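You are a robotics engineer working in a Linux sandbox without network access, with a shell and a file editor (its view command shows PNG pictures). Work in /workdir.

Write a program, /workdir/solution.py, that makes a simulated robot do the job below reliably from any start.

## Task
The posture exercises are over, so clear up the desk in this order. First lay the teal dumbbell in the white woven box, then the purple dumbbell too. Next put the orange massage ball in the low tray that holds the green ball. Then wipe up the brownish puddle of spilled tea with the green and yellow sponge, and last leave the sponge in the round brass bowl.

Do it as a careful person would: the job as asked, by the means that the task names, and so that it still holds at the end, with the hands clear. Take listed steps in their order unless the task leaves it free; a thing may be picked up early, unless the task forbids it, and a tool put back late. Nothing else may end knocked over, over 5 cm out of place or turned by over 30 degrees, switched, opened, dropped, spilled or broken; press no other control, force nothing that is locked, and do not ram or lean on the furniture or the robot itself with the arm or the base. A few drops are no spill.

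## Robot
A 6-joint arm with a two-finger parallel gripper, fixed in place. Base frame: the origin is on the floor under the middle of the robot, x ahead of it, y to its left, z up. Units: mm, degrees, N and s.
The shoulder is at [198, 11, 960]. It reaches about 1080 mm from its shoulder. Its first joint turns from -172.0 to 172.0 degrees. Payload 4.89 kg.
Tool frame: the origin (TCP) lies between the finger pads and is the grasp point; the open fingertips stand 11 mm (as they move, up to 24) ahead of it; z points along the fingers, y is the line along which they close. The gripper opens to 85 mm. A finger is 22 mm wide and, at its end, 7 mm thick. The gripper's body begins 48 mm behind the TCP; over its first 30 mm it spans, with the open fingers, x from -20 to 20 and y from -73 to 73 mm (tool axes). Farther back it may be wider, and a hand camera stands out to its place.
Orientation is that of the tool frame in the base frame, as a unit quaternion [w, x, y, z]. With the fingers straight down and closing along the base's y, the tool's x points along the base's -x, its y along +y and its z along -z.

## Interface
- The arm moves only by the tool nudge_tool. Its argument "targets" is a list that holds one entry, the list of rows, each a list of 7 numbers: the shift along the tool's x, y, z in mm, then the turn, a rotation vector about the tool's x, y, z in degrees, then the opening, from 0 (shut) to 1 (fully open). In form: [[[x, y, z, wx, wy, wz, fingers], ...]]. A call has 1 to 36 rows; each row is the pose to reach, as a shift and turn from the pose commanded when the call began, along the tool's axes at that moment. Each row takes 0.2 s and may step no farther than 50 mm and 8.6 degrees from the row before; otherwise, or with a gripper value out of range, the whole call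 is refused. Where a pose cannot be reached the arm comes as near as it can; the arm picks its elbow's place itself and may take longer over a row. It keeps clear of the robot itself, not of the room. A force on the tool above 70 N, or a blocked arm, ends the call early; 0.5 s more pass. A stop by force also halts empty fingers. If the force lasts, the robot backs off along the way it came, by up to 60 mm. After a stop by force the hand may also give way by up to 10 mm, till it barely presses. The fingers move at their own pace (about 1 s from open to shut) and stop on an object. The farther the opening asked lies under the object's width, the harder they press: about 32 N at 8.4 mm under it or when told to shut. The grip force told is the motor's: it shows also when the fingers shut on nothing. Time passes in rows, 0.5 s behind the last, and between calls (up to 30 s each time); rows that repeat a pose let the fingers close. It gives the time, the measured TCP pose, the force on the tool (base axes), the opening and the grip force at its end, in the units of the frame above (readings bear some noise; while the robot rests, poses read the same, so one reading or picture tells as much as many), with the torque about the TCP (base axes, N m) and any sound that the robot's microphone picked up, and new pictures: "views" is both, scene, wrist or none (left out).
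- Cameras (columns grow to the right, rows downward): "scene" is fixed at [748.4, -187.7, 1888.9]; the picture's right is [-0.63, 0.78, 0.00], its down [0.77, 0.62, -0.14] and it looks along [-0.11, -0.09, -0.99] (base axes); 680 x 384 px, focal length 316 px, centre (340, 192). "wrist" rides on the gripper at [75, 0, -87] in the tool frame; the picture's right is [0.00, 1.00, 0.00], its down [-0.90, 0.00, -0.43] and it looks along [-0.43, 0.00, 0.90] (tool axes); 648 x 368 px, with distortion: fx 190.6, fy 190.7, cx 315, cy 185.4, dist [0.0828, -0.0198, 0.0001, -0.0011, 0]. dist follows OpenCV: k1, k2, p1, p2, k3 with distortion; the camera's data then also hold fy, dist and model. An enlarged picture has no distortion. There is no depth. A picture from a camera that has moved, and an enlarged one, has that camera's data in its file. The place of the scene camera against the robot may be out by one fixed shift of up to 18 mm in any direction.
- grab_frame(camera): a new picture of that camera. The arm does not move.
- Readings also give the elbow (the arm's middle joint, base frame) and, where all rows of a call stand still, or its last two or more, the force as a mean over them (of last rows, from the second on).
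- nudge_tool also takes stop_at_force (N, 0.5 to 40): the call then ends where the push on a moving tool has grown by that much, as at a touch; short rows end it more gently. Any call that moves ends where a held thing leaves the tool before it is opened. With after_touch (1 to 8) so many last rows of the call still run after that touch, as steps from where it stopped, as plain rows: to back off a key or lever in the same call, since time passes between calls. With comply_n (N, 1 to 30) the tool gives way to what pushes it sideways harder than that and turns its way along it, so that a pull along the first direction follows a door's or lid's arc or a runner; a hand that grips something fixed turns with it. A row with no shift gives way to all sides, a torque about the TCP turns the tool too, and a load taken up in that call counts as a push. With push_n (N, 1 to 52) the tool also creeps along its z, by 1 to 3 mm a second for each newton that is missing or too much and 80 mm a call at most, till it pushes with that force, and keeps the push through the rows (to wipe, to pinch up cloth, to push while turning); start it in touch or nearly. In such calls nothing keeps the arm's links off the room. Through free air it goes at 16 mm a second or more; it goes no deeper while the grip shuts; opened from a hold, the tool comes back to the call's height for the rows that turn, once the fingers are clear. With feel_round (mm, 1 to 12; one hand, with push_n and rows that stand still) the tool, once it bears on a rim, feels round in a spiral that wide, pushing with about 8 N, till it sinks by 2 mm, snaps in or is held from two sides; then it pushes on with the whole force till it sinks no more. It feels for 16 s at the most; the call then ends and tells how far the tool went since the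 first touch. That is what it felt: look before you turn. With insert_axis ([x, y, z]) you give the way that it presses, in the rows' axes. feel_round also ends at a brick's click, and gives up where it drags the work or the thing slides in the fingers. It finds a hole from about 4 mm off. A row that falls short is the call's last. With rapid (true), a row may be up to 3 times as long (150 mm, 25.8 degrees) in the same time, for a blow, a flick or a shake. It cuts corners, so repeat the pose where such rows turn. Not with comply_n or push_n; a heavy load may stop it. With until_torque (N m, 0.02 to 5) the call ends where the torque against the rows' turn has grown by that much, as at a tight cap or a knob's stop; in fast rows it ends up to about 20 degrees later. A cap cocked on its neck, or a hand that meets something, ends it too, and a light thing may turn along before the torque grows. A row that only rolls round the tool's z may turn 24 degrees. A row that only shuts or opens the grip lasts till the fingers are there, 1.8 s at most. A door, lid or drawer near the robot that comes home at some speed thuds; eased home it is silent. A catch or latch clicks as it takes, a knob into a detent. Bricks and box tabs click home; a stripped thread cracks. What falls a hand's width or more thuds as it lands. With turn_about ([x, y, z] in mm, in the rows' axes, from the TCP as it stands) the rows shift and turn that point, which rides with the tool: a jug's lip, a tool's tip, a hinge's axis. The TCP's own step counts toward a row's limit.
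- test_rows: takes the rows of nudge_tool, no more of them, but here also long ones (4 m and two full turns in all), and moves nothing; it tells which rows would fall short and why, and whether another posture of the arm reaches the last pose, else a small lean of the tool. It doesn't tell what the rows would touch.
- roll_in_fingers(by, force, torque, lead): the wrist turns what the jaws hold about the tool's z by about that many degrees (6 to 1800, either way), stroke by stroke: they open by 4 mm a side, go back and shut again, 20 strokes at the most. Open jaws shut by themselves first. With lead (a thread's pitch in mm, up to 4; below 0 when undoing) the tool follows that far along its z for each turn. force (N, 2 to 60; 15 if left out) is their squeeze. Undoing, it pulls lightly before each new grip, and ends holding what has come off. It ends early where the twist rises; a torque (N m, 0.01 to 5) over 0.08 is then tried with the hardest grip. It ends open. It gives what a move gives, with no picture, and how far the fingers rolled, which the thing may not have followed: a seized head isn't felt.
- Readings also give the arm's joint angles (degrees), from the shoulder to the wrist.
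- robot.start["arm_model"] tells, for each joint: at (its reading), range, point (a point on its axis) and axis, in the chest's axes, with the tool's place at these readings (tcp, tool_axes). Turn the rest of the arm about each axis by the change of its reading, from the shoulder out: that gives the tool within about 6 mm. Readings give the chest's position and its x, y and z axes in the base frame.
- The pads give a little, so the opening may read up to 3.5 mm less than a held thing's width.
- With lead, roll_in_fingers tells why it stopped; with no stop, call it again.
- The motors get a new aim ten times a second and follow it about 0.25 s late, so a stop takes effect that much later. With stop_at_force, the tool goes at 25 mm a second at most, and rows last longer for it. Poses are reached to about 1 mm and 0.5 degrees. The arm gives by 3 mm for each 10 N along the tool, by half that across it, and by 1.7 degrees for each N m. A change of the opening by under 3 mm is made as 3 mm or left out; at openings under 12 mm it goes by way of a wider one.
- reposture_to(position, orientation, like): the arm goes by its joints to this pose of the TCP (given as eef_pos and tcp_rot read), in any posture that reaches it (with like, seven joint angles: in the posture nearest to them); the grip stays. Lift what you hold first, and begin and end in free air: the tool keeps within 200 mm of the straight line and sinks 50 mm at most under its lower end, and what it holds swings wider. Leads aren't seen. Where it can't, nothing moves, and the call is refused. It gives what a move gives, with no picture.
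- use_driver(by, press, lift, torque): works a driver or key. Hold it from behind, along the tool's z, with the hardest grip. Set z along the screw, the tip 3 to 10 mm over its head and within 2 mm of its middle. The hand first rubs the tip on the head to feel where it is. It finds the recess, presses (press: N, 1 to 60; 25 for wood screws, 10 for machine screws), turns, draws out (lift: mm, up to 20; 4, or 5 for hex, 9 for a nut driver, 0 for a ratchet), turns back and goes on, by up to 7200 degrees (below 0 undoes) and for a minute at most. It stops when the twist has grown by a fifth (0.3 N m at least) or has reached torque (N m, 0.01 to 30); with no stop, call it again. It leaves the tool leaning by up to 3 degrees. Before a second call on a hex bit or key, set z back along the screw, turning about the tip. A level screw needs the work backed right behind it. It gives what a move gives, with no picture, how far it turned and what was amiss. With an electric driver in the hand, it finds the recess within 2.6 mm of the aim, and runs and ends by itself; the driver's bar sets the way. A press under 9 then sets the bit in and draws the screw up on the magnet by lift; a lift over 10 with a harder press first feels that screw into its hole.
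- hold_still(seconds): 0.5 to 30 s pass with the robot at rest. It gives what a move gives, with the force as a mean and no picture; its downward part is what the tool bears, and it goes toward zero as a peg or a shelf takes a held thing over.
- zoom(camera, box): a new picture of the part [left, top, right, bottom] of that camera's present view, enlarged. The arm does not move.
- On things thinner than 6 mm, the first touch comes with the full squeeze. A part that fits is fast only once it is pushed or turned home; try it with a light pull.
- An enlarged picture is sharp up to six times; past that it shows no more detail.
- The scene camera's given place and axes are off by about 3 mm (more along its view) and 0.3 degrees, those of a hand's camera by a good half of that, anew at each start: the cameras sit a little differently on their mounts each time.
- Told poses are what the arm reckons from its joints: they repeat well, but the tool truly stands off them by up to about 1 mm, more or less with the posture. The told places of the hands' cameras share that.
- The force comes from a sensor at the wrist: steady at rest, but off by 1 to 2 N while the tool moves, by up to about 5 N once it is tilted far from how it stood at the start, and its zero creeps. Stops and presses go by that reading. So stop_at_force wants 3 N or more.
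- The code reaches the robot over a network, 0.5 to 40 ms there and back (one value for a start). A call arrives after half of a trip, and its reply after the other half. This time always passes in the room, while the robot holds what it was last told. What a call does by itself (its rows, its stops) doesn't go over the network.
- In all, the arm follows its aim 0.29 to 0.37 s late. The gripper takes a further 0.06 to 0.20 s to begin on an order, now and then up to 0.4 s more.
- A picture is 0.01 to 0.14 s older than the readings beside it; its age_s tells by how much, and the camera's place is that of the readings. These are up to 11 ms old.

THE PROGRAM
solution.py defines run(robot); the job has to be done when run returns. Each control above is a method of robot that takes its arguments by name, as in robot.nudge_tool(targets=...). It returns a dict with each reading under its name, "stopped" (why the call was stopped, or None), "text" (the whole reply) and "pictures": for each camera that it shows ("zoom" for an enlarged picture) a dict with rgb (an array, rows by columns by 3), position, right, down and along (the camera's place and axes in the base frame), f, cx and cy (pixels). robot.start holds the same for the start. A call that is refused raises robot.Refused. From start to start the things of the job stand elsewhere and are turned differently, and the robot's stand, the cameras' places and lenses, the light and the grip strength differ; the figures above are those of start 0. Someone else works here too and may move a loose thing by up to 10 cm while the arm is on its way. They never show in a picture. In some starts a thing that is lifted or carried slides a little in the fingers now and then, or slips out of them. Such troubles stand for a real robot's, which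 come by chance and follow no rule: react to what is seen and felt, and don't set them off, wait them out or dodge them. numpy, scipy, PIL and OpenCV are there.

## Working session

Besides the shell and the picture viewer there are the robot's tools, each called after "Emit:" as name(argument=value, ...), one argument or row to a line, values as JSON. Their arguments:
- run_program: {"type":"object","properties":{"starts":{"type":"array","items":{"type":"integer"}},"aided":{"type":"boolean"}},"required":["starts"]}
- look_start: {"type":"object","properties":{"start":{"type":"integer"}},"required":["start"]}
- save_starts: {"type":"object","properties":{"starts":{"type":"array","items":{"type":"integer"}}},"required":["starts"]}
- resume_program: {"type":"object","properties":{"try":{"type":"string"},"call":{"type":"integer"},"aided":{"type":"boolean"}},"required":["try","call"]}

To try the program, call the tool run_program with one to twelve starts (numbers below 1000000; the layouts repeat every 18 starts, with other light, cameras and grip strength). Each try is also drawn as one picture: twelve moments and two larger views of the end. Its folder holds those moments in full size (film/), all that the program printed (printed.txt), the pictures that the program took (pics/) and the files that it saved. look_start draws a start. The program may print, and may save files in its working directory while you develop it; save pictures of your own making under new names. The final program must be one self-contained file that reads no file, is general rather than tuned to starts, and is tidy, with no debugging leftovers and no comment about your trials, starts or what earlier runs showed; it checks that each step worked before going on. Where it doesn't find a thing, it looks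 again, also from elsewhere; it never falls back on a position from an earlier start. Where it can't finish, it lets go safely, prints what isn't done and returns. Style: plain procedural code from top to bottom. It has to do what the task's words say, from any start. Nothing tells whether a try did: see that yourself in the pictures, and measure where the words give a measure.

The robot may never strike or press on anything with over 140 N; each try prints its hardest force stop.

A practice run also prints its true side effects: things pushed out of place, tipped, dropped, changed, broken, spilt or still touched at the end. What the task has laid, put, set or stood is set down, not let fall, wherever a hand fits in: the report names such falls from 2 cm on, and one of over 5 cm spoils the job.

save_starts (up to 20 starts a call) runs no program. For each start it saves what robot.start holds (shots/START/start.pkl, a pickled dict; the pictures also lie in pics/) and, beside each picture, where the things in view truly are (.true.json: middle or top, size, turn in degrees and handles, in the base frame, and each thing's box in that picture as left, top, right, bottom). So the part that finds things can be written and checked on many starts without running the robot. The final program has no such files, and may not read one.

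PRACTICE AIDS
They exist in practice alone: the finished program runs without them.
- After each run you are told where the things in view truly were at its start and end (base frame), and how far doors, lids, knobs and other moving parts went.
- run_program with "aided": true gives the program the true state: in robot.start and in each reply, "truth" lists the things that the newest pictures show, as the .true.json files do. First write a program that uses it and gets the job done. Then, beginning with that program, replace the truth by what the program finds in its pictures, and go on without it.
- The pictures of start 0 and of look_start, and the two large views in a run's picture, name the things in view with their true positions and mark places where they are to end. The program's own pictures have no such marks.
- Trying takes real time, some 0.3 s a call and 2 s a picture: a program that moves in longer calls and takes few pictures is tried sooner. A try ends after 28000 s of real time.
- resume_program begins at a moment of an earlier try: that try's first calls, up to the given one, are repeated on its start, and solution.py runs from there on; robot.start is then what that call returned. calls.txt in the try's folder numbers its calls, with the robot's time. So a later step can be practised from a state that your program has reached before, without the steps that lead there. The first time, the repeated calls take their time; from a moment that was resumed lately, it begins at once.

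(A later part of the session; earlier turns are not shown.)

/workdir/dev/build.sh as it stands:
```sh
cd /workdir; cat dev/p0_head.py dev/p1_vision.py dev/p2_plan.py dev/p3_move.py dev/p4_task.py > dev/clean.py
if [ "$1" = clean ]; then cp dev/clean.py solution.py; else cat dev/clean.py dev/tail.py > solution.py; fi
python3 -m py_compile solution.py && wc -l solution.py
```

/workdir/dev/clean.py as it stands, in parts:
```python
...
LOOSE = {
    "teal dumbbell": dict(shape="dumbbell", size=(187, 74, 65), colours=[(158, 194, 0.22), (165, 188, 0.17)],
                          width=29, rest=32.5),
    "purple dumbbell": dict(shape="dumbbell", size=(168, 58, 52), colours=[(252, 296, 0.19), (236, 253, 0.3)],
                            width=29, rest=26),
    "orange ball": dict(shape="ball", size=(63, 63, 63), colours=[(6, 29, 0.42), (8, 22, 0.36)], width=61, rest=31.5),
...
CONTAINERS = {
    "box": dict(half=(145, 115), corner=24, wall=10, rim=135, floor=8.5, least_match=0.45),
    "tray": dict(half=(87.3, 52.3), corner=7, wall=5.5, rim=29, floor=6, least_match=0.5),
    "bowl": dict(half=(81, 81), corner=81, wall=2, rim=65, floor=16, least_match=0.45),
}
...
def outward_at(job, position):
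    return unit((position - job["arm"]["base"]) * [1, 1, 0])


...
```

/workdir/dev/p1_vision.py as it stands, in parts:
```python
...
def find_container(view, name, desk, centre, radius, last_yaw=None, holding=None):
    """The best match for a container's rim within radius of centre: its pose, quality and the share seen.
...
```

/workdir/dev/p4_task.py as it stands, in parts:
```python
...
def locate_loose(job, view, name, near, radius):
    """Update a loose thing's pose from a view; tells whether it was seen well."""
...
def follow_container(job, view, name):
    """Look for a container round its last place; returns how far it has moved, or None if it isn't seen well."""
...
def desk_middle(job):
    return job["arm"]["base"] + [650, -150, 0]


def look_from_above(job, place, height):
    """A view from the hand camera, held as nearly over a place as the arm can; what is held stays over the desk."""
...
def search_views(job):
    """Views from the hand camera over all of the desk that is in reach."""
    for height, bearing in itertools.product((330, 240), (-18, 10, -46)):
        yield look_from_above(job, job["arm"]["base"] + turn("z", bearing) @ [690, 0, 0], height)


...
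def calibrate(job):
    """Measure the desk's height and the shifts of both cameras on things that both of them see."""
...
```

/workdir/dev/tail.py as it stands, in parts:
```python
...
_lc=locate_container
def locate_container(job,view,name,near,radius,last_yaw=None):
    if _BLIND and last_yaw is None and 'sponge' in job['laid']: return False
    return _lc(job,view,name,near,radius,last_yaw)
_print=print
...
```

```bash
cd /workdir && cat dev/p4_task.py
```

```text
# ---------------------------------------------------------------- looking

def scene_view(job, around=None, half=0.0):
    """A view from the scene camera, corrected for its shift; enlarged if around is given."""
    if around is None:
        picture = job["robot"].grab_frame(camera="scene")["pictures"]["scene"]
    else:
        whole = job["scene"]
        rows, columns = whole["seen"].shape
        size = half * whole["f"] / ((around - whole["position"]) @ whole["along"])
        u, v = np.clip(project(whole, around), size, [columns - size, rows - size])
        box = [int(max(u - size, 0)), int(max(v - size, 0)), int(u + size), int(v + size)]
        picture = job["robot"].zoom(camera="scene", box=box)["pictures"]["zoom"]
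    view = prepare(picture)
    view["position"] += job["scene_shift"]
    return view


def wrist_view(job):
    """A view from the hand camera, corrected for its shift, without the hand and what it holds."""
    view = prepare(job["robot"].grab_frame(camera="wrist")["pictures"]["wrist"])
    view["position"] += job["wrist_shift"] * tool_pose(job)[1][:, 2]
    hide_hand(view, tool_pose(job), job["reading"]["finger_gap"])
    if job["held"]:
        measure_held(job, view)
    return view


def centred(grasp):
    """The grasp with the thing in the middle between the fingers, where they draw it."""
    closing = grasp[1][:, 1]
    return grasp[0] - closing * (grasp[0] @ closing), grasp[1]


def measure_held(job, view):
    """See how the held thing now sits in the fingers, then mark it as hiding what lies behind it."""
    name, tool = job["held"], tool_pose(job)
    slack = {"dumbbell": (6, 3, 6, 4, 4, 0), "ball": (6, 3, 6, 0, 0, 0), "sponge": (6, 0, 0, 0, 0, 0)}
    found = track_loose(view, name, held_pose(job), slack[LOOSE[name]["shape"]], tool[1])
    if found["quality"] > 0.8:
        job["grasp"] = centred(grasp_of(tool, found["pose"]))
    hidden = grow(found["mask"], 4)
    if name == "sponge":
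        hidden |= silhouette(view, convex_parts(name), found["pose"], 12)
    view["seen"] = view["seen"] & ~hidden


def match_loose(job, view, name, near, radius):
    """The best match for a loose thing that lies flat on the desk or in a container, or None."""
    found = find_loose(view, name, job["desk"], near, radius)
    if found and container_of(job, found["pose"][0]):
        return find_loose(view, name, level_at(job, found["pose"][0]), found["pose"][0], 60) or found
    return found


def locate_loose(job, view, name, near, radius):
    """Update a loose thing's pose from a view; tells whether it was seen well."""
    found = match_loose(job, view, name, near, radius)
    close = found and np.linalg.norm(found["pose"][0] - view["position"]) < 400
    if close and LOOSE[name]["shape"] == "dumbbell" and found["quality"] < 0.9:
        found = find_aslant(view, name, job["desk"], found)
    if not found or found["quality"] < 0.5:
        return False
    job["things"][name] = found["pose"]
    return True


def locate_container(job, view, name, near, radius, last_yaw=None):
    """Update a container's pose from a view; tells whether it was seen well."""
    if view["position"][2] < job["desk"] + CONTAINERS[name]["rim"] + 45:
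        return False
    green = job["things"].get("green ball") if name == "tray" and last_yaw is None else None
    found = find_container(view, name, job["desk"], near, radius, last_yaw, green and green[0])
    if not found or found["quality"] < CONTAINERS[name]["least_match"] or found["share"] < 0.35:
        return False
    job["things"][name] = found["pose"]
    return True


def follow_container(job, view, name):
    """Look for a container round its last place; returns how far it has moved, or None if it isn't seen well."""
    centre, axes = job["things"][name]
    if not locate_container(job, view, name, centre, 125, heading(axes)):
        return None
    change = job["things"][name][0] - centre
    if np.linalg.norm(change) > 15:
        for other, (position, rotation) in job["things"].items():
            if other in LOOSE and rim_offset(name, (position - centre) @ axes) < -8:
                job["things"][other] = (position + change, rotation)
    return np.linalg.norm(change)


def follow_others(job, view, wanted=None):
    """Follow up the loose things near the hand camera. They may be partly hidden, so only plain news counts."""
    for name, before in list(job["things"].items()):
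        if name in LOOSE and name != wanted and np.linalg.norm(before[0][:2] - view["position"][:2]) < 330:
            found = match_loose(job, view, name, before[0], 150)
            if found and found["share"] > 0.6:
                moved = np.linalg.norm(found["pose"][0] - before[0]) > 15
                if found["quality"] > (0.75 if moved else 0.9):
                    job["things"][name] = found["pose"]


def follow_loose(job, view, name):
    """Look for a loose thing round its last place, and at those near it; tells whether it was seen well."""
    follow_others(job, view, name)
    return locate_loose(job, view, name, job["things"][name][0], 150)


def desk_middle(job):
    return job["arm"]["base"] + [650, -150, 0]


def look_from_above(job, place, height):
    """A view from the hand camera, held as nearly over a place as the arm can; what is held stays over the desk."""
    place = np.append(place[:2], job["desk"] + height)
    rotation = turn("z", np.arange(0, 360, 15)) @ facing_outward(job, place)
    position = place - rotation[..., 0] * (105 if job["held"] else 75)
    spare, _, last = posture(job, position, rotation)
    cost = 0.1 * np.maximum(-spare, 0) + np.where(np.abs(last) > 160, np.inf, 0)
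    if job["held"]:
        cost += detour(job, position, rotation) + 0.05 * np.maximum(110 - room_to_edge(job["edges"], position), 0)
    else:
        cost += 0.01 * np.abs(last)
    travel(job, (within_reach(job, position[cost.argmin()], rotation[cost.argmin()]), rotation[cost.argmin()]))
    return wrist_view(job)


def lies_in(job, name, container):
    return name in job["things"] and container_of(job, job["things"][name][0]) == container


def survey(job):
    """Find everything anew with the scene camera; what was put away but isn't seen so gets a closer look."""
    park(job)
    job["scene"] = view = scene_view(job)
    job["things"] = {}
    for name in ("box", "bowl"):
        if name not in job["doubted"]:
            locate_container(job, view, name, desk_middle(job), 750)
    for name in LOOSE:
        locate_loose(job, view, name, desk_middle(job), 750)
    if "green ball" in job["things"] and "tray" not in job["doubted"]:
        green = job["things"]["green ball"][0]
        locate_container(job, scene_view(job, green, 190), "tray", green, 80)
    for name, (container, centre, axes) in job["laid"].items():
        if not lies_in(job, name, container):
            view = look_from_above(job, centre, CONTAINERS[container]["rim"] + 160)
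            locate_container(job, view, container, centre, 125, heading(axes))
            locate_loose(job, view, name, centre, 150)


def search_views(job):
    """Views from the hand camera over all of the desk that is in reach."""
    for height, bearing in itertools.product((330, 240), (-18, 10, -46)):
        yield look_from_above(job, job["arm"]["base"] + turn("z", bearing) @ [690, 0, 0], height)


def make_known(job, names):
    """Look from other places for those of the things that the survey missed."""
    views = search_views(job)
    while missing := [name for name in names if name not in job["things"]]:
        view = next(views, None)
        if view is None:
            raise RuntimeError(f"the {missing[0]} is nowhere to be seen")
        for name in missing:
            if name in LOOSE:
                locate_loose(job, view, name, view["position"], 450)
            elif name != "tray":
                locate_container(job, view, name, view["position"], 400)
            elif "green ball" in job["things"] or locate_loose(job, view, "green ball", view["position"], 450):
                locate_container(job, view, name, job["things"]["green ball"][0], 80)


def calibrate(job):
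    """Measure the desk's height and the shifts of both cameras on things that both of them see."""
    rough = {name: job["things"][name] for name in LOOSE if name in job["things"] and name != "green ball"}
    if len(rough) < 2:
        return
    view = look_from_above(job, np.mean([pose[0] for pose in rough.values()], axis=0) + [45, 0, 0], 280)
    rises = []
    for name, pose in rough.items():
        found = find_loose(view, name, job["desk"], pose[0], 60) if LOOSE[name]["shape"] == "dumbbell" else None
        if found and found["quality"] > 0.7 and found["share"] > 0.85:
            free = fit_outline(view, convex_parts(name), found["mask"], found["pose"], (30, 30, 30, 0, 0, 10))
            rises.append(free[0][2] - found["pose"][0][2])
    if rises:
        # The camera's mount accounts for a few mm; beyond that, the desk stands higher or lower.
        job["wrist_shift"] = np.clip(np.mean(rises), -8, 8)
        job["desk"] += np.mean(rises) - job["wrist_shift"]
        view["position"] -= job["wrist_shift"] * UP
    matches = [(find_loose(view, name, job["desk"], pose[0], 60), pose) for name, pose in rough.items()]
    shifts = [found["pose"][0] - pose[0] for found, pose in matches if found and found["quality"] > 0.7]
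    if len(shifts) >= 2:
        change = np.median(shifts, axis=0)
        job["scene_shift"] = job["scene_shift"] + change
        job["scene"]["position"] += change
        job["things"] = {name: (pose[0] + change, pose[1]) for name, pose in job["things"].items()}


def refine_wrist_shift(job, view, name):
    """A dumbbell that lies flat on the desk, seen close up, tells where along the tool the hand camera sits."""
    pose = job["things"][name]
    if LOOSE[name]["shape"] == "dumbbell" and abs(pose[0][2] - job["desk"] - LOOSE[name]["rest"]) < 1:
        found = track_loose(view, name, pose, (30, 30, 30, 0, 0, 10), np.eye(3))
        if found["quality"] > 0.94:
            job["wrist_shift"] = np.clip(job["wrist_shift"] + found["pose"][0][2] - pose[0][2], -8, 8)


# ---------------------------------------------------------------- taking and laying down

def backed_off(pose, distance):
    return pose[0] - distance * pose[1][:, 2], pose[1]


def line_up(job, name, container):
    """Bring the open hand before a thing and measure it; returns a grasp that also suits the container."""
    plan = plan_grasp(job, name, container)
    for _ in range(6):
        if plan:
            job["opening"] = float(plan[1])
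            travel(job, backed_off(plan[0], APPROACH))
            view = wrist_view(job)
        else:
            job["opening"] = FULL_GAP
            view = look_from_above(job, job["things"][name][0], 215)
        inside = container_of(job, job["things"][name][0])
        if inside:
            follow_container(job, view, inside)
        if not follow_loose(job, view, name):
            raise RuntimeError(f"the {name} is not where it was")
        had_plan, plan = plan, plan_grasp(job, name, container, 5 if plan else 1)
        if plan and is_at(job, backed_off(plan[0], APPROACH), 12, 5):
            job["opening"] = float(plan[1])
            return plan[0]
        if not plan and not had_plan:
            break
    raise RuntimeError(f"there is no room or reach to grasp the {name}")


def is_unmoved(job, view, name):
    measured = job["things"][name]
    found = track_loose(view, name, measured, (15, 15, 0, 0, 0, 8), np.eye(3))
    change = (found["pose"][0] - measured[0]) @ tool_pose(job)[1]
    return found["quality"] > 0.55 and np.linalg.norm(change * [1, 1.5, 0.5]) < 10


def close_in(job, name, pose):
    """Move in to a grasp, looking on the way; tells whether the thing is still where it was measured."""
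    glide(job, backed_off(pose, 70), 20)
    view = wrist_view(job)
    if not is_unmoved(job, view, name):
        return False
    refine_wrist_shift(job, view, name)
    if glide(job, pose, 5, eased=False, stop_at_force=7):
        raise RuntimeError(f"the hand touched something on its way to the {name}")
    return is_unmoved(job, wrist_view(job), name)


def take(job, name, container):
    """Grasp a thing and lift it."""
    for _ in range(4):
        pose = line_up(job, name, container)
        if close_in(job, name, pose):
            break
        glide(job, backed_off(pose, APPROACH), 20)
    else:
        raise RuntimeError(f"the {name} keeps changing its place")
    gap = job["opening"]
    set_fingers(job, SPONGE_SQUEEZE if name == "sponge" else 0)
    position, rotation = grasp_of(tool_pose(job), job["things"].pop(name))
    if LOOSE[name]["shape"] == "ball":
        position, rotation = TOOL_DOWN @ rotation.T @ position, TOOL_DOWN
    if name == "sponge":
        position = position + SPONGE_SAG * UP
    job.update(held=name, grasp=centred((position, rotation)), origin=tool_pose(job))
    if not grip_is_full(job):
        job["held"] = None
        set_fingers(job, gap)
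        raise RuntimeError(f"the fingers missed the {name}")
    job["laid"].pop(name, None)
    shift(job, 30 * UP, 10)
    shift(job, 60 * UP)


def hover(job, container):
    """Carry the held thing over the container and measure both again; returns the tool's pose for laying it down."""
    name, lift = job["held"], hover_lift(container) * UP

    def plan(inertia):
        spots = resting_spots(job, name, container)
        cost, pose = plan_set_down(job, name, container, spots, job["grasp"], inertia)
        if cost > HOPELESS:
            raise RuntimeError(f"there is no room or reach for the {name} in the {container}")
        return pose

    position, rotation = plan(1)
    for _ in range(3):
        travel(job, (position + lift, rotation))
        over = position
        for rise in (0, 60, 60):
            if rise:
                shift(job, rise * UP)
            view = wrist_view(job)
            moved = follow_container(job, view, container)
            follow_others(job, view)
            if moved is not None and moved < 15:
                break
        if moved is None:
            # Next time the other camera is to find it.
            job["doubted"] ^= {container}
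            raise RuntimeError(f"the {container} is not where it was")
        position, rotation = plan(12)
        if np.linalg.norm(position - over) < 40:
            break
    travel(job, (position + lift, rotation))
    return position, rotation


def lower(job, container, position, rotation):
    """Lower the held thing till it touches; tells whether it now rests on the container's floor."""
    force = 6 if container == "box" else 3
    touched = glide(job, (position + 20 * UP, rotation), 5, eased=False, stop_at_force=force + 2)
    if not touched:
        touched = glide(job, (position - 18 * UP, rotation), 2, eased=False, stop_at_force=force)
    moved = follow_container(job, wrist_view(job), container) or 0
    spheres = body_spheres(job["held"])
    lowest = (placed(spheres, *held_pose(job))[:, 2] - spheres[:, 3]).min()
    return touched and moved < 15 and lowest < job["desk"] + CONTAINERS[container]["floor"] + 12


def let_go(job):
    name, pose = job["held"], held_pose(job)
    job["held"] = None
    job["things"][name] = pose
    set_fingers(job, release_gap(name))
    shift(job, -RELEASE_BACK_OFF * tool_pose(job)[1][:, 2], 10)


def lay_in(job, container):
    """Set the held thing down inside the container, and see that it lies there."""
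    name = job["held"]
    for _ in range(3):
        position, rotation = hover(job, container)
        if lower(job, container, position, rotation):
            break
        glide(job, (position + hover_lift(container) * UP, rotation), 25)
    else:
        raise RuntimeError(f"the {name} does not come to rest in the {container}")
    let_go(job)
    job["laid"][name] = (container, *job["things"][container])
    shift(job, (hover_lift(container) + 20) * UP)
    view = wrist_view(job)
    follow_container(job, view, container)
    if not follow_loose(job, view, name) or not lies_in(job, name, container):
        raise RuntimeError(f"the {name} is not seen in the {container}")


def is_put_away(job, name, container):
    """Whether a thing lies in the container and was set down there; one that slipped in may lie badly."""
    return name in job["laid"] and lies_in(job, name, container)


def put_back(job):
    """Set the held thing down where it was taken from."""
    position, rotation = job["origin"]
    travel(job, (position + 100 * UP, rotation))
    if not glide(job, (position - 20 * UP, rotation), 4, eased=False, stop_at_force=4):
        raise RuntimeError(f"the {job['held']} finds nothing to rest on")
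    let_go(job)


def have_in_hand(job, name, container):
    """Take a thing that is bound for a container, unless it is held already."""
    if job["held"] not in (None, name):
        put_back(job)
    make_known(job, [container] if job["held"] else [container, name])
    if not job["held"]:
        take(job, name, container)


def put_away(job, name, container):
    if job["held"] != name:
        make_known(job, [container, name])
    if not is_put_away(job, name, container):
        have_in_hand(job, name, container)
        lay_in(job, container)


def recover(job):
    """After a setback: set down what is still held, and draw the hand up into free air."""
    for _ in range(4):
        try:
            rest(job, 2)
            if job["held"] and grip_is_full(job):
                shift(job, max(job["desk"] + 130 - tool_pose(job)[0][2], 0) * UP)
                put_back(job)
            job["held"] = None
            position, rotation = tool_pose(job)
            if position[2] < job["desk"] + 70:
                shift(job, -RELEASE_BACK_OFF * rotation[:, 2], 10)
            shift(job, max(job["desk"] + 205 - tool_pose(job)[0][2], 0) * UP)
            return
        except (RuntimeError, job["robot"].Refused) as setback:
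            print("While drawing back:", setback)


# ---------------------------------------------------------------- wiping

def middle_of(points):
    return (points.min(axis=0) + points.max(axis=0)) / 2


def locate_tea(job):
    """Find the puddle, with the scene camera or else with the hand camera."""
    for view in itertools.chain([job["scene"]], search_views(job)):
        wet = find_puddle(view, job["desk"], desk_middle(job), 700)
        if wet is not None:
            job.update(wet=wet, wiped=wet, edges=desk_edges(job["scene"], job["desk"], middle_of(wet)))
            return
    raise RuntimeError("the puddle is nowhere to be seen")


def tea_left(job, view):
    """The places near the wiped ones at which this view still shows tea."""
    left = [np.empty((0, 2))]
    half = np.ptp(job["wiped"], axis=0).max() / 2 + 110
    for patch in tan_patches(view, job["desk"], middle_of(job["wiped"]), half, 1.25):
        middle = patch["points"].mean(axis=0)
        on_desk = room_to_edge(job["edges"], middle) > 8 and not container_of(job, np.append(middle, job["desk"]))
        if patch["pale_share"] > 0.75 and on_desk and np.linalg.norm(job["wiped"] - middle, axis=1).min() < 70:
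            left.append(patch["points"])
    return np.vstack(left)


def wipe_stroke(job, rotation, start, end):
    """Press the sponge on the desk at start and draw it to end."""
    offset, tool = rotation @ job["grasp"][0], rotation @ job["grasp"][1]
    travel(job, (start + offset + 85 * UP, tool))
    glide(job, (start + offset + 22 * UP, tool), 20)
    rest(job, 0.5)
    unloaded = job["reading"]["force"][2]
    fingers = np.vstack(hand_parts(SPONGE_SQUEEZE)[:2])
    lowest = job["desk"] + 5 - (fingers[:, :3] @ tool[2] - fingers[:, 3]).min()
    glide(job, (np.append((start + offset)[:2], lowest), tool), 2.5, eased=False, stop_at_force=4)
    for _ in range(4):
        rest(job, 0.5)
        missing = WIPING_FORCE - (job["reading"]["force"][2] - unloaded)
        deeper = min(missing, 3, tool_pose(job)[0][2] - lowest)
        if deeper < 0.7:
            break
        shift(job, -deeper * UP)
    if missing > WIPING_FORCE - 2:
        raise RuntimeError("the sponge does not bear on the desk")
    shift(job, end - start, 5, eased=False)
    shift(job, 90 * UP)


def wipe_up(job):
    """Wipe, look and wipe again, till the whole place has had two passes and no tea is seen."""
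    if job["wet"] is None:
        locate_tea(job)
    if is_wiped(job):
        return
    have_in_hand(job, "sponge", "bowl")
    direction = None
    for _ in range(6):
        view = look_from_above(job, middle_of(job["wiped"]), 230)
        for name in ("bowl", "tray"):
            if name in job["things"] and np.linalg.norm(job["things"][name][0][:2] - view["position"][:2]) < 300:
                follow_container(job, view, name)
        follow_others(job, view)
        job["wet"] = np.vstack([tea_left(job, view), job["wet"]])
        if not len(job["wet"]):
            return
        job["wiped"] = np.vstack([job["wiped"], job["wet"]])
        plan = plan_strokes(job, job["wet"], direction)
        if plan is None:
            raise RuntimeError("the puddle is out of reach")
        rotation, direction, strokes = plan
        for start, end in strokes:
            wipe_stroke(job, rotation, start, end)
        job["passes"] += 1
        job["wet"] = job["wiped"] if job["passes"] < 2 else np.empty((0, 2))
    raise RuntimeError("some tea stays on the desk")


def is_wiped(job):
    """Whether the wiping was carried through and the scene camera's last view shows no tea."""
    return job["wet"] is not None and not len(job["wet"]) and len(tea_left(job, job["scene"])) < 100


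# ---------------------------------------------------------------- the job

def attempt(job, words, step, *arguments):
    """Do one step; after each setback draw back, look at everything anew and try again."""
    setbacks = []
    while len(setbacks) < 7 and not any(setbacks.count(setback) > 3 for setback in setbacks):
        try:
            if setbacks:
                survey(job)
            step(job, *arguments)
            return
        except (RuntimeError, job["robot"].Refused) as setback:
            print(f"{words}: {setback}")
            setbacks.append(str(setback))
            recover(job)


def run(robot):
    job = dict(robot=robot, reading=robot.start, arm=arm_geometry(robot.start), opening=FULL_GAP, held=None,
               desk=USUAL_DESK_HEIGHT, scene_shift=np.zeros(3), wrist_shift=0.0, edges=[], things={}, laid={},
               doubted=set(), wet=None, passes=0)
    steps = [("lay the teal dumbbell in the box", put_away, is_put_away, "teal dumbbell", "box"),
             ("lay the purple dumbbell in the box", put_away, is_put_away, "purple dumbbell", "box"),
             ("put the orange ball in the tray", put_away, is_put_away, "orange ball", "tray"),
             ("wipe up the tea", wipe_up, is_wiped),
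             ("leave the sponge in the bowl", put_away, is_put_away, "sponge", "bowl")]
    attempt(job, "look over the desk", survey)
    attempt(job, "measure the cameras", calibrate)
    for _ in range(2):
        for words, step, _, *arguments in steps:
            attempt(job, words, step, *arguments)
        attempt(job, "look over the desk", survey)
        undone = [words for words, _, holds, *arguments in steps if not holds(job, *arguments)]
        if not undone:
            break
    print("Not done: " + "; ".join(undone) if undone else "Done.")
```

```bash
cd /workdir && cat dev/p2_plan.py dev/p3_move.py
```

```text
# ---------------------------------------------------------------- reach and clearance

def arm_geometry(start):
    """The lengths that decide what the arm can reach, from the robot's model of itself."""
    model = start["arm_model"]
    points, axes = np.array(model["point"]), np.array(model["axis"])

    def link(a, b):
        offset = points[b] - points[a]
        return np.linalg.norm(offset - axes[1] * (offset @ axes[1]))

    return dict(base=points[0] + start["chest position"], stretch=link(1, 3) + link(3, 4) - 8,
                sideways=(points[6] - points[0]) @ axes[1], wrist=abs((points[6] - points[4]) @ axes[5]),
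                tool=(model["tcp"] - points[5]) @ axes[6])


def posture(job, position, rotation):
    """For tool poses: the reach to spare, and the angles of the first and the last joint."""
    arm = job["arm"]
    fingers = rotation[..., 2]
    wrist = position - arm["tool"] * fingers - arm["base"]
    radius = np.maximum(np.hypot(wrist[..., 0], wrist[..., 1]), abs(arm["sideways"]) + 1)
    first = np.arctan2(wrist[..., 1], wrist[..., 0]) - np.arcsin(arm["sideways"] / radius)
    across = np.stack([-np.sin(first), np.cos(first), 0 * first], axis=-1)
    outward = unit(np.cross(fingers, across))
    stretch = np.linalg.norm(wrist - arm["wrist"] * outward - arm["sideways"] * across, axis=-1)
    last = np.arctan2((outward * rotation[..., 1]).sum(axis=-1), -(outward * rotation[..., 0]).sum(axis=-1))
    return arm["stretch"] - stretch, np.degrees(first), np.degrees(last)


def outward_at(job, position):
    return unit((position - job["arm"]["base"]) * [1, 1, 0])


def within_reach(job, position, rotation):
    """The position, drawn toward the robot as far as is needed to reach it."""
    for _ in range(4):
        spare = posture(job, position, rotation)[0]
        position = position + outward_at(job, position) * np.minimum(spare, 0)[..., None]
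    return position


def solid_distance(*excesses):
    """Signed distance to a solid, from how far points lie beyond it in mutually square directions."""
    excess = np.stack(excesses, axis=-1)
    return np.linalg.norm(np.maximum(excess, 0), axis=-1) + np.minimum(excess.max(axis=-1), 0)


def rim_offset(name, local):
    """How far points (in a container's frame) lie outside its rim's middle line, seen from above."""
    spec = CONTAINERS[name]
    beyond = np.abs(local[..., :2]) - spec["half"] + spec["corner"]
    return solid_distance(beyond[..., 0], beyond[..., 1]) - spec["corner"]


def distance_to(name, pose, points):
    local = (points - pose[0]) @ pose[1]
    if name in CONTAINERS:
        spec = CONTAINERS[name]
        return solid_distance(np.abs(rim_offset(name, local)) - spec["wall"] / 2, local[..., 2] - spec["rim"])
    spec = LOOSE[name]
    half = np.array(spec["size"]) / 2
    if spec["shape"] == "ball":
        return np.linalg.norm(local, axis=-1) - half[0]
    if spec["shape"] == "sponge":
        return solid_distance(*np.moveaxis(np.abs(local) - half, -1, 0))
    along, off_axis = np.abs(local[..., 0]), np.hypot(local[..., 1], local[..., 2])
    head = solid_distance(np.maximum(along - half[0], HANDLE_LENGTH / 2 - along), off_axis - half[1])
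    return np.minimum(head, solid_distance(along - half[0], off_axis - spec["width"] / 2))


def body_spheres(name):
    """A loose thing's surface as spheres (x, y, z, radius) in its own frame."""
    length, width, _ = LOOSE[name]["size"]
    if LOOSE[name]["shape"] == "ball":
        return np.array([[0, 0, 0, length / 2]])
    if LOOSE[name]["shape"] == "sponge":
        points = convex_parts(name)[0][::4]
    else:
        stations = np.linspace(HANDLE_LENGTH / 2, length / 2, 3)
        points = np.vstack([ring(side * x, width / 2, 6) for x in stations for side in (-1, 1)])
    return np.column_stack([points, np.zeros(len(points))])


def placed(spheres, position, rotation):
    return position[..., None, :] + spheres[:, :3] @ np.swapaxes(rotation, -1, -2)


def clearances(job, spheres, position, rotation, ignore=()):
    """For each known thing, the least gap between it and the spheres at each of the poses."""
    centres = placed(spheres, position, rotation)
    return [(distance_to(name, pose, centres) - spheres[:, 3]).min(axis=-1) for name, pose in job["things"].items()
            if name not in ignore and np.linalg.norm(position[..., :2] - pose[0][:2], axis=-1).min() < 400]


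def crowding(gaps):
    """A cost that grows as gaps get narrow, and steeply once they close."""
    return sum((np.maximum(14 - gap, 0) / 3) ** 2 + 10 * np.maximum(3 - gap, 0) for gap in gaps)


def hand_cost(job, gap, position, rotation, floor, ignore=()):
    """Crowding of the hand by the things, by the floor under it and by low clutter; endless out of reach."""
    parts = hand_parts(gap)
    spheres = np.vstack(parts)
    heights = placed(spheres, position, rotation)[..., 2] - spheres[:, 3]
    gaps = clearances(job, spheres, position, rotation, ignore)
    gaps.append(2 * (heights.min(axis=-1) - floor))
    gaps.append(heights[..., -len(parts[-1]):].min(axis=-1) - job["desk"] - 30)
    spare, _, last = posture(job, position, rotation)
    return crowding(gaps) + np.where((spare < 0) | (np.abs(last) > 165), np.inf, 0)


def container_of(job, position):
    for name in CONTAINERS:
        if name in job["things"]:
            centre, rotation = job["things"][name]
            if rim_offset(name, (position - centre) @ rotation) < -8:
                return name
    return None


def level_at(job, position):
    container = container_of(job, position)
    return job["desk"] + (CONTAINERS[container]["floor"] if container else 0)


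def lean_of(rotation):
    return np.degrees(np.arccos(np.clip(-rotation[..., 2, 2], -1, 1)))


def detour(job, position, rotation):
    """A small cost for the way from the present pose."""
    here = tool_pose(job)
    alike = (np.einsum("...ij,ij->...", rotation, here[1]) - 1) / 2
    away = np.linalg.norm(position[..., :2] - here[0][:2], axis=-1)
    return 0.003 * np.degrees(np.arccos(np.clip(alike, -1, 1))) + 0.01 * np.minimum(away, 100)


# ---------------------------------------------------------------- planning

def release_gap(name):
    return {"dumbbell": 46, "ball": 72, "sponge": 72}[LOOSE[name]["shape"]]


def closed_gap(name):
    return SPONGE_SQUEEZE if name == "sponge" else LOOSE[name]["width"]


def hover_lift(container):
    """How far above its resting place a thing hovers before it is lowered."""
    spec = CONTAINERS[container]
    return max(spec["rim"] - spec["floor"] + 28, 95)


def resting_spots(job, name, container):
    """Poses in which a thing could be laid in a container, and their costs; some lean outward to gain reach."""
    centre, axes = job["things"][container]
    shape = LOOSE[name]["shape"]
    yaws, leans = np.arange(0, 360, 15), (0, 8, 16, 24, 32, 40)
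    if container == "box":
        offsets, leans = itertools.product(np.arange(-70, 71, 10), np.arange(-48, 49, 8)), (0, 8, 16)
    elif container == "tray":
        offsets = itertools.product(np.arange(-48, 49, 4), (-8, 0, 8))
    else:
        offsets = itertools.product((-14, -7, 0, 7, 14), repeat=2)
    grid = np.array([(*offset, yaw, lean) for offset in offsets for yaw in yaws for lean in leans], float)
    position = centre + grid[:, :2] @ axes[:, :2].T
    tilt = np.cross(outward_at(job, position), UP) * grid[:, 3:]
    rotation = spin(tilt) @ axes @ turn("z", grid[:, 2])
    spheres = body_spheres(name)
    lowest = (placed(spheres, 0 * position, rotation)[..., 2] - spheres[:, 3]).min(axis=1)
    position[:, 2] = job["desk"] + CONTAINERS[container]["floor"] - lowest
    cost = grid[:, 3] * {"dumbbell": 0.6, "ball": 0.2, "sponge": 0.3}[shape]
    cost = cost + crowding(clearances(job, spheres, position, rotation, ignore=[name]))
    if container == "bowl":
        cost = cost + 0.01 * (grid[:, :2] ** 2).sum(axis=1)
    if shape == "dumbbell" and not any(container_of(job, job["things"][other][0]) == container
                                       for other in LOOSE if other != name and other in job["things"]):
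        # The first dumbbell lies square and to one side, to leave room for the second.
        aside = np.abs(((position - centre) * rotation[:, :, 1]).sum(axis=1))
        cost = cost + 0.3 * np.maximum(50 - aside, 0) + np.where(grid[:, 2] % 90 == 0, 0, 20)
    keep = np.flatnonzero(cost < cost.min() + 30)
    return position[keep], rotation[keep], cost[keep]


def set_down_choices(name, spots, grasp):
    """Tool poses that bring a thing to the spots, and their costs; grasp is the tool's pose in the thing's frame."""
    rolls = [0]
    slant = np.degrees(np.arctan(grasp[1][2, 1] / grasp[1][1, 1])) if LOOSE[name]["shape"] == "dumbbell" else 0
    if abs(slant) > 14:
        # A dumbbell that was taken from the side may come down on an edge, so that the hand leans less.
        rolls += [-slant / 2, -slant]
    choices = [(spots[0] + spots[1] @ turn("x", roll) @ grasp[0], spots[1] @ turn("x", roll) @ grasp[1],
                spots[2] + 0.12 * abs(roll)) for roll in rolls]
    return [np.concatenate(column) for column in zip(*choices)]


def plan_set_down(job, name, container, spots, grasp, inertia=1):
    """The cost and the best tool pose for laying down a thing. More inertia keeps it nearer to the present pose."""
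    position, rotation, cost = set_down_choices(name, spots, grasp)
    lift = hover_lift(container)
    spare, _, last = posture(job, position, rotation)
    spare = np.minimum(spare, posture(job, position + lift * UP, rotation)[0])
    lean = lean_of(rotation)
    cost += 0.002 * np.abs(last) + 0.05 * np.maximum(15 - spare, 0) + inertia * detour(job, position, rotation)
    if container == "box":
        cost += 0.25 * np.maximum(lean - 15, 0)
    usable = np.flatnonzero((spare > 0) & (np.abs(last) < 165) & (lean < (38 if container == "box" else 46)))
    best = (np.inf, None)
    floor = job["desk"] + CONTAINERS[container]["floor"]
    usable = usable[np.argsort(cost[usable])]
    for batch in np.split(usable, np.arange(100, len(usable), 100)):
        if not len(batch) or cost[batch[0]] >= best[0]:
            break
        here, axes = position[batch], rotation[batch]
        back = here - RELEASE_BACK_OFF * axes[..., 2]
        stages = [(closed_gap(name), here), (closed_gap(name), here + 40 * UP), (release_gap(name), here),
                  (release_gap(name), back), (release_gap(name), back + 45 * UP)]
        total = cost[batch] + np.max([hand_cost(job, gap, at, axes, floor, [name]) for gap, at in stages], axis=0)
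        if total.min() < best[0]:
            best = (total.min(), (here[total.argmin()], axes[total.argmin()]))
    return best


def grasp_choices(name):
    """Tool poses in the thing's own frame, each with the opening to come with and a cost."""
    shape = LOOSE[name]["shape"]
    steps = (0, -10, 10, -20, 20, -28, 28, -35, 35)
    options = {"dumbbell": ((0, 180), steps, steps, (6, 10, 13), (46, 58)),
               "ball": (range(0, 360, 15), (0, -15, 15, -30, 30), (0, -15, 15, -30, 30), (4, 8), (85,)),
               "sponge": ((0, 180), steps, (0,), (0,), (85, 74))}[shape]
    yaw, pitch, roll, back, gap = np.array(list(itertools.product(*options)), float).T
    rotation = turn("z", yaw) @ turn("x", roll) @ turn("y", pitch) @ TOOL_DOWN
    position = -back[:, None] * rotation[..., 2]
    if shape == "sponge":
        # Only its upper part is pinched, so that the fingertips stay off the desk while wiping.
        pinch = 4 + 6 * np.abs(np.sin(np.radians(pitch)))
        position = pinch[:, None] * UP - (fingertip_reach(SPONGE_SQUEEZE) - 8) * rotation[..., 2]
    cost = 0.05 * np.abs(pitch) + 0.06 * np.abs(roll) + 0.2 * (back - back.min()) + 0.02 * (gap.max() - gap)
    return position, rotation, gap, cost


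def plan_grasp(job, name, container, inertia=1):
    """The grasp that has room both here and in the container: the tool's pose and the opening, or None."""
    centre, axes = job["things"][name]
    local_position, local_rotation, gaps, cost = grasp_choices(name)
    position, rotation = centre + local_position @ axes.T, axes @ local_rotation
    floor = level_at(job, centre)
    for gap in np.unique(gaps):
        pick = gaps == gap
        here, tool = position[pick], rotation[pick]
        stages = [hand_cost(job, gap, here - back * tool[..., 2], tool, floor) for back in (0, 20, 45, 75, APPROACH)]
        stages += [hand_cost(job, closed_gap(name), here + rise * UP, tool, floor, [name]) for rise in (0, 30, 60)]
        cost[pick] += np.max(stages, axis=0)
    cost += 0.002 * np.abs(posture(job, position, rotation)[2])
    cost += inertia * detour(job, position - APPROACH * rotation[..., 2], rotation)
    spots = None if LOOSE[name]["shape"] == "ball" else resting_spots(job, name, container)
    least = 0 if spots is None else spots[2].min()
    best = (np.inf, None)
    for index in np.argsort(cost)[:150]:
        if cost[index] + least >= best[0] or cost[index] > HOPELESS:
            break
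        total = cost[index]
        if spots is not None:
            grasp = (local_position[index], local_rotation[index])
            total += min(plan_set_down(job, name, container, spots, grasp)[0], HOPELESS)
        if total < best[0]:
            best = (total, ((position[index], rotation[index]), gaps[index]))
    return best[1]


def plan_strokes(job, wet, last_direction):
    """Side-by-side strokes over the wet places: the sponge's rotation, the direction, and the strokes' ends."""
    grasp = job["grasp"]
    spheres = body_spheres("sponge")
    best = (np.inf, None)
    for direction, side in itertools.product(range(0, 360, 15), (-90, 90)):
        axes = turn("z", direction)
        along, across = (wet @ axes[:2, :2]).T
        lanes = max(1, int(np.ceil(np.ptp(across) / LANE_WIDTH)))
        strokes = []
        for middle in across.min() + np.ptp(across) * (np.arange(lanes) + 0.5) / lanes:
            covered = along[np.abs(across - middle) < 50]
            if len(covered):
                strokes.append([axes @ [end, middle, job["desk"] + LOOSE["sponge"]["rest"]]
                                for end in (covered.min() - 22, covered.max() + 20)])
        strokes = np.array(strokes)
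        path = np.concatenate([np.linspace(*stroke, 6) for stroke in strokes])
        rotation = np.broadcast_to(turn("z", direction + side), (len(path), 3, 3))
        tool = (path + rotation @ grasp[0], rotation @ grasp[1])
        cost = (hand_cost(job, SPONGE_SQUEEZE, *tool, job["desk"] - 20, ["sponge"])
                + crowding(clearances(job, spheres, path, rotation, ["sponge"])) + detour(job, *tool)).max()
        cost += 0.5 * len(strokes)
        # The sponge pushes some tea ahead of it, so a stroke must not end toward the desk's edge.
        cost += 0.2 * np.maximum(85 - room_to_edge(job["edges"], strokes[:, 1] + 15 * axes[:, 0]), 0).max()
        cost += 0.2 * np.maximum(45 - room_to_edge(job["edges"], strokes[:, 0]), 0).max()
        if last_direction is not None:
            cost += 1.5 * abs(np.cos(np.radians(direction - last_direction)))
        if cost < best[0]:
            best = (cost, (rotation[0], direction, strokes))
    return best[1]


# ---------------------------------------------------------------- moving

def tool_pose(job):
    w, x, y, z = job["reading"]["tcp_rot"]
    return np.array(job["reading"]["eef_pos"], float), Rotation.from_quat([x, y, z, w]).as_matrix()


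def held_pose(job):
    position, rotation = tool_pose(job)
    axes = rotation @ job["grasp"][1].T
    return position - axes @ job["grasp"][0], axes


def grasp_of(tool, thing):
    """The tool's pose in the thing's frame."""
    return (tool[0] - thing[0]) @ thing[1], thing[1].T @ tool[1]


def grip_is_full(job):
    reading = job["reading"]
    if job["held"] == "sponge":
        return reading["gripper_force"] > 1.5 or reading["finger_gap"] > SPONGE_SQUEEZE + 4
    return abs(reading["finger_gap"] - LOOSE[job["held"]]["width"]) < 7


def send(job, rows, **options):
    """Run rows; tells whether a touch that was asked for ended them. Any other stop is a setback."""
    reading = job["reading"] = job["robot"].nudge_tool(
        targets=[[[*map(float, row), job["opening"] / FULL_GAP] for row in rows]], **options)
    touched = bool(reading["stopped"]) and "as much as was asked" in reading["stopped"]
    if reading["stopped"] and not touched:
        raise RuntimeError(reading["stopped"])
    if job["held"] and not grip_is_full(job):
        raise RuntimeError(f"the {job['held']} is no longer between the fingers")
    return touched


def set_fingers(job, gap):
    job["opening"] = float(gap)
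    send(job, np.zeros((5, 6)))


def rest(job, seconds):
    job["reading"] = job["robot"].hold_still(seconds=seconds)


def yaw_and_lean(job, pose):
    """A tool's rotation as a turn about the vertical, counted as the wrist has to wind, and a lean before it."""
    z, w = Rotation.from_matrix(pose[1] @ TOOL_DOWN).as_quat()[2:]
    _, first, last = posture(job, *pose)
    yaw = 2 * np.degrees(np.arctan2(z, w))
    yaw += 360 * np.round((first - last - yaw) / 360)
    return yaw, spin_of(turn("z", -yaw) @ pose[1] @ TOOL_DOWN)


def path_between(job, start, end, shares):
    (yaw, lean), (end_yaw, end_lean) = yaw_and_lean(job, start), yaw_and_lean(job, end)
    rotation = turn("z", yaw + (end_yaw - yaw) * shares) @ spin(lean + np.outer(shares, end_lean - lean)) @ TOOL_DOWN
    return within_reach(job, start[0] + np.outer(shares, end[0] - start[0]), rotation), rotation


def glide(job, end, step=40.0, eased=True, **options):
    """Move in a straight line, by at most step a row; tells whether a touch ended the move."""
    start = tool_pose(job)
    position, rotation = path_between(job, start, end, np.linspace(0, 1, 41))
    fastest = max(np.linalg.norm(np.diff(position, axis=0), axis=1).max() / step,
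                  np.linalg.norm(spin_of(np.swapaxes(rotation[:-1], 1, 2) @ rotation[1:]), axis=1).max() / 8)
    count = max(1, int(np.ceil(40 * fastest * (1.5 if eased else 1))))
    shares = np.arange(1, count + 1) / count
    if eased:
        shares = np.append(shares ** 2 * (3 - 2 * shares), 1)
    position, rotation = path_between(job, start, end, shares)
    turned = np.abs(yaw_and_lean(job, end)[0] - yaw_and_lean(job, start)[0])
    for batch in np.array_split(np.arange(len(shares)), max(-(-len(shares) // 36), 3 if turned > 150 else 1)):
        rows = np.hstack([(position[batch] - start[0]) @ start[1], spin_of(start[1].T @ rotation[batch])])
        if send(job, rows, **options):
            return True
        start = position[batch[-1]], rotation[batch[-1]]
    return False


def shift(job, offset, step=25.0, **options):
    position, rotation = tool_pose(job)
    return glide(job, (position + offset, rotation), step, **options)


def is_at(job, pose, distance, angle):
    position, rotation = tool_pose(job)
    return np.linalg.norm(pose[0] - position) < distance and np.linalg.norm(spin_of(rotation.T @ pose[1])) < angle


def travel(job, end):
    """Go to a pose in free air: up, across at the lowest height that clears everything, and down."""
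    start = tool_pose(job)
    spheres = np.vstack(hand_parts(max(job["opening"], job["reading"]["finger_gap"])))
    if job["held"]:
        load = body_spheres(job["held"])
        spheres = np.vstack([spheres, np.column_stack([(load[:, :3] - job["grasp"][0]) @ job["grasp"][1], load[:, 3]])])

    def room_along(a, b):
        position, rotation = path_between(job, a, b, np.linspace(0, 1, 40))
        over_clutter = placed(spheres, position, rotation)[..., 2] - spheres[:, 3] - job["desk"] - CLUTTER_HEIGHT
        return min(np.min(gap) for gap in clearances(job, spheres, position, rotation, [job["held"]]) + [over_clutter])

    wanted = min(20, room_along(end, end) - 3)
    if not is_at(job, end, 25, 10) and room_along(start, end) < wanted:
        for height in max(start[0][2], end[0][2]) + np.arange(0, 200, 15):
            over_start, over_end = ((np.append(pose[0][:2], height), pose[1]) for pose in (start, end))
            if room_along(over_start, over_end) >= wanted:
                break
        for corner in (over_start, over_end):
            if not is_at(job, corner, 3, 2):
                glide(job, corner)
    if not is_at(job, end, 1.5, 0.7):
        glide(job, end)


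def facing_outward(job, position):
    """The straight-down tool rotation at which the hand camera looks away from the robot."""
    return turn("z", posture(job, position, TOOL_DOWN)[1]) @ TOOL_DOWN


def park(job):
    """Bring the hand where the arm hides nothing of the desk from the scene camera."""
    position = job["arm"]["base"] + [270, -300, 90]
    travel(job, (position, facing_outward(job, position)))
```

```bash
cd /workdir && cat dev/t_hand.py dev/sum.sh dev/t_after.py dev/t_margin.py
```

```text
import sys,pickle,glob
sys.path.insert(0,'dev'); from ov import *
np.set_printoptions(precision=0,suppress=True)
n=sys.argv[1]; Tq=[];Fq=[]
for d in sorted(glob.glob('runs/016_*')+glob.glob('runs/021_*')+glob.glob('runs/014_start16')):
    last=None
    for e in pickle.load(open(d+'/views.pkl','rb')):
        if e['cam']!='wrist' or e['job']['held'] or e['pic']['position'][2]<1015: continue
        if last is not None and np.linalg.norm(last-e['pic']['position'])<30: continue
        last=np.array(e['pic']['position']); job,v=getview(e); f=find_container(v,n,715,v['position'],400)
        if not f or f['share']<.35: continue
        err=np.linalg.norm(f['pose'][0][:2]-e['T'][n][0][:2])
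        (Tq if err<25 else Fq).append(f['quality'])
        if err>25 and f['quality']>.45: print(d,e['call'],'FALSE q %.2f s %.2f err %.0f'%(f['quality'],f['share'],err),f['pose'][0])
print(n,'true',len(Tq),np.percentile(Tq,[0,10,50]).round(2).tolist(),'false',len(Fq),np.percentile(Fq,[50,90,100]).round(2).tolist())
cd /workdir; for d in runs/$1_start*; do echo "--- $d"; grep -E 'PRINT|MOVED|SHORT|touch False|track|ASLANT|Traceback' $d/log.txt | cut -c1-170 | grep -vE 'track .* q (0\.[89]|1\.0)|PRINT Done' ; done
import sys,glob,json,cv2,numpy as np
sys.path.insert(0,'dev'); import clean as C
from PIL import Image
def load(p):
    j=json.load(open(p[:-4]+'.json')); j['rgb']=np.array(Image.open(p).convert('RGB')); return j
tiles=[]
for d in sorted(glob.glob(sys.argv[1])):
    sc=sorted(glob.glob(d+'/pics/*_scene.png')); wr=sorted(glob.glob(d+'/pics/*_wrist.png'))
    v0=C.prepare(load(sc[1])); wet=C.find_puddle(v0,715,np.array([850,-140,960.]),700); c=C.middle_of(wet)
    best=None
    for p in wr[::-1][:9]:
        v=C.prepare(load(p))
        if np.linalg.norm(v['position'][:2]-c)<110 and v['position'][2]>950: best=v; break
    col=[]
    for v in (v0,best,C.prepare(load(sc[-1]))):
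        rgb,seen,pl=C.top_view(v,v['rgb'],c,715,130,1.25); col.append(np.clip(rgb[::-1,:,::-1]*215,0,255).astype('u1'))
    im=np.hstack(col).copy(); cv2.putText(im,d.split('start')[1],(5,20),0,.6,(0,0,255),2); tiles.append(im)
cv2.imwrite('dev/t.png',np.vstack([np.hstack(tiles[i:i+2]) for i in range(0,len(tiles),2)]))
import sys,pickle,json,glob
sys.path.insert(0,'dev'); from t_scene import *
import ov
n=sys.argv[1]; mid=np.array([850,-140,960.]); R=[]
def views():
    if 'shots' in sys.argv:
        for s in list(range(38))+list(range(200,280)):
            yield s,prepare(pickle.load(open(f'shots/{s}/start.pkl','rb'))['pictures']['scene']),truth(json.load(open(f'shots/{s}/pics/000_scene.true.json'))['things'])
    if 'ends' in sys.argv:
        for d in sorted(glob.glob('runs/01[256]_*')):
            e=[e for e in pickle.load(open(d+'/views.pkl','rb')) if e['cam']=='scene'][-2]; yield d,ov.getview(e)[1],e['T']
for s,v,T in views():
    if n not in T: continue
    t=find_container(v,n,715,T[n][0],30); w=find_container(v,n,715,mid,750)
    L=rounded_rectangle(np.add(CONTAINERS[n]['half'],-20),30,20); P=np.vstack([np.c_[L,np.full(len(L),z)] for z in (0,CONTAINERS[n]['rim'])])
    v['seen']=v['seen']&~silhouette(v,[P],t['pose'],8)
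    f=find_container(v,n,715,mid,750); R.append((t['quality'],f['quality']))
    ok=np.linalg.norm(w['pose'][0]-t['pose'][0])<10
    if not ok or t['quality']-f['quality']<0.1 or t['quality']<0.5: print(s,'OK' if ok else 'WRONG','true %.2f false %.2f share %.2f'%(t['quality'],f['quality'],f['share']),f['pose'][0])
R=np.array(R); print(n,len(R),'true',np.percentile(R[:,0],[0,5,50]).round(2).tolist(),'false',np.percentile(R[:,1],[50,95,100]).round(2).tolist())
```

```bash
cd /workdir && nproc && (time python3 dev/t_margin.py box shots ends > dev/o1.txt 2>&1 & python3 dev/t_margin.py bowl shots ends > dev/o2.txt 2>&1; wait); cat dev/o1.txt dev/o2.txt
```

```text
2
15 OK true 0.69 false 0.65 share 0.34 [635. 405. 715.]
19 OK true 0.61 false 0.60 share 0.45 [1144.5  262.7  715. ]
20 OK true 0.61 false 0.69 share 0.39 [760.1 335.3 715. ]
24 OK true 0.67 false 0.61 share 0.43 [1150.  -159.9  715. ]
29 OK true 0.65 false 0.63 share 0.38 [1007.5  355.3  715. ]
30 OK true 0.51 false 0.43 share 0.33 [1202.   326.5  715. ]
205 OK true 0.59 false 0.50 share 0.53 [ 718.8 -475.1  715. ]
207 OK true 0.53 false 0.65 share 0.33 [952.5 340.  715. ]
208 OK true 0.76 false 0.76 share 0.35 [1090.1 -209.4  715. ]
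209 OK true 0.41 false 0.52 share 0.38 [905.2 376.6 715. ]
217 OK true 0.70 false 0.73 share 0.34 [1197.5 -212.5  715. ]
218 OK true 0.63 false 0.58 share 0.36 [769.5 363.7 715. ]
221 OK true 0.74 false 0.67 share 0.35 [1085.  -147.5  715. ]
222 OK true 0.48 false 0.40 share 0.52 [ 653.3 -467.3  715. ]
225 OK true 0.65 false 0.66 share 0.36 [1200.  -177.5  715. ]
227 OK true 0.45 false 0.40 share 0.58 [ 735.  -517.3  715. ]
232 OK true 0.68 false 0.77 share 0.34 [1063.9 -154.5  715. ]
237 OK true 0.66 false 0.56 share 0.54 [ 683.7 -505.3  715. ]
239 OK true 0.68 false 0.73 share 0.30 [1086.9  386.4  715. ]
240 OK true 0.60 false 0.53 share 0.41 [1156.3 -164.1  715. ]
241 OK true 0.70 false 0.62 share 0.57 [ 617.5 -507.7  715. ]
243 OK true 0.65 false 0.67 share 0.41 [1092.5 -171.4  715. ]
255 OK true 0.78 false 0.69 share 0.40 [1136.8 -165.2  715. ]
259 OK true 0.56 false 0.48 share 0.45 [1260.4 -145.7  715. ]
262 OK true 0.46 false 0.50 share 0.30 [977.5 302.6 715. ]
263 OK true 0.73 false 0.72 share 0.36 [1100.8 -156.4  715. ]
266 OK true 0.75 false 0.72 share 0.31 [1161.1  320.7  715. ]
268 OK true 0.54 false 0.46 share 0.52 [ 648.8 -465.9  715. ]
272 OK true 0.59 false 0.53 share 0.47 [1088.5 -170.6  715. ]
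273 OK true 0.56 false 0.61 share 0.48 [1100.  -152.4  715. ]
274 OK true 0.60 false 0.64 share 0.37 [1165.8  -91.3  715. ]
275 OK true 0.70 false 0.68 share 0.38 [1048.1 -154.2  715. ]
runs/012_start19 OK true 0.69 false 0.60 share 0.45 [1135.5  265.2  715. ]
runs/012_start20 OK true 0.71 false 0.69 share 0.39 [756.1 338.4 715. ]
runs/012_start29 OK true 0.71 false 0.64 share 0.42 [1093.5 -176.2  715. ]
runs/016_start44 OK true 0.66 false 0.64 share 0.41 [1123.1  346.2  715. ]
runs/016_start50 OK true 0.54 false 0.73 share 0.37 [882.5 337.5 715. ]
box 154 true [0.41, 0.55, 0.72] false [0.49, 0.69, 0.77]
210 OK true 0.47 false 0.37 share 0.79 [ 510. -600.  715.]
213 OK true 0.48 false 0.37 share 0.88 [ 450.7 -542.5  715. ]
246 OK true 0.46 false 0.38 share 1.00 [1404.6  145.7  715. ]
bowl 154 true [0.46, 0.56, 0.7] false [0.39, 0.53, 0.55]
real	6m28.131s
user	6m21.695s
sys	0m4.737s
```

```bash
cd /workdir && python3 - <<'E'
import re
p='dev/p4_task.py'; s=open(p).read()
old=s[s.index('def locate_container('):s.index('def follow_container(')]
new='''def locate_container(job, view, name, near, radius, last_yaw=None, strictness=0.0):
    """Update a container's pose from a view; tells whether it was seen well."""
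    if view["position"][2] < job["desk"] + CONTAINERS[name]["rim"] + 45:
        return False
    green = job["things"].get("green ball") if name == "tray" and last_yaw is None else None
    found = find_container(view, name, job["desk"], near, radius, last_yaw, green and green[0])
    if not found or found["quality"] < CONTAINERS[name]["least_match"] + strictness or found["share"] < 0.35:
        return False
    job["things"][name] = found["pose"]
    return True


'''
s=s.replace(old,new)
s=s.replace('''            locate_container(job, view, name, desk_middle(job), 750)
''','''            locate_container(job, view, name, desk_middle(job), 750, strictness=-0.07)
''')
old=s[s.index('def make_known('):s.index('def calibrate(')]
new='''def search_container(job, view, name):
    """Look for a container in a view of the hand camera, and make sure of it from right over the likeliest place."""
    clue = "green ball" if name == "tray" else name
    if name == "tray":
        likely = clue in job["things"] or locate_loose(job, view, clue, view["position"], 450)
    else:
        likely = locate_container(job, view, name, view["position"], 400)
    if likely:
        place = job["things"][clue][0]
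        job["things"].pop(name, None)
        view = look_from_above(job, place + 45 * outward_at(job, place), CONTAINERS[name]["rim"] + 210)
        locate_container(job, view, name, place, 80, strictness=0.1)


def make_known(job, names):
    """Look from other places for those of the things that the survey missed."""
    views = search_views(job)
    while missing := [name for name in names if name not in job["things"]]:
        view = next(views, None)
        if view is None:
            job["doubted"].clear()
            raise RuntimeError(f"the {missing[0]} is nowhere to be seen")
        for name in missing:
            if name in LOOSE:
                locate_loose(job, view, name, view["position"], 450)
            else:
                search_container(job, view, name)


'''
s=s.replace(old,new)
open(p,'w').write(s)
p='dev/tail.py'; s=open(p).read()
s=s.replace('''def locate_container(job,view,name,near,radius,last_yaw=None):
    if _BLIND and last_yaw is None and 'sponge' in job['laid']: return False
    return _lc(job,view,name,near,radius,last_yaw)''','''_BLIND_C=True
def locate_container(job,view,name,near,radius,last_yaw=None,**k):
    if _BLIND and last_yaw is None and 'sponge' in job['laid']: return False
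    if _BLIND_C and view['position'][2]>1600: return False
    return _lc(job,view,name,near,radius,last_yaw,**k)''')
open(p,'w').write(s)
E
sh dev/build.sh
```

```text
1571 solution.py
```

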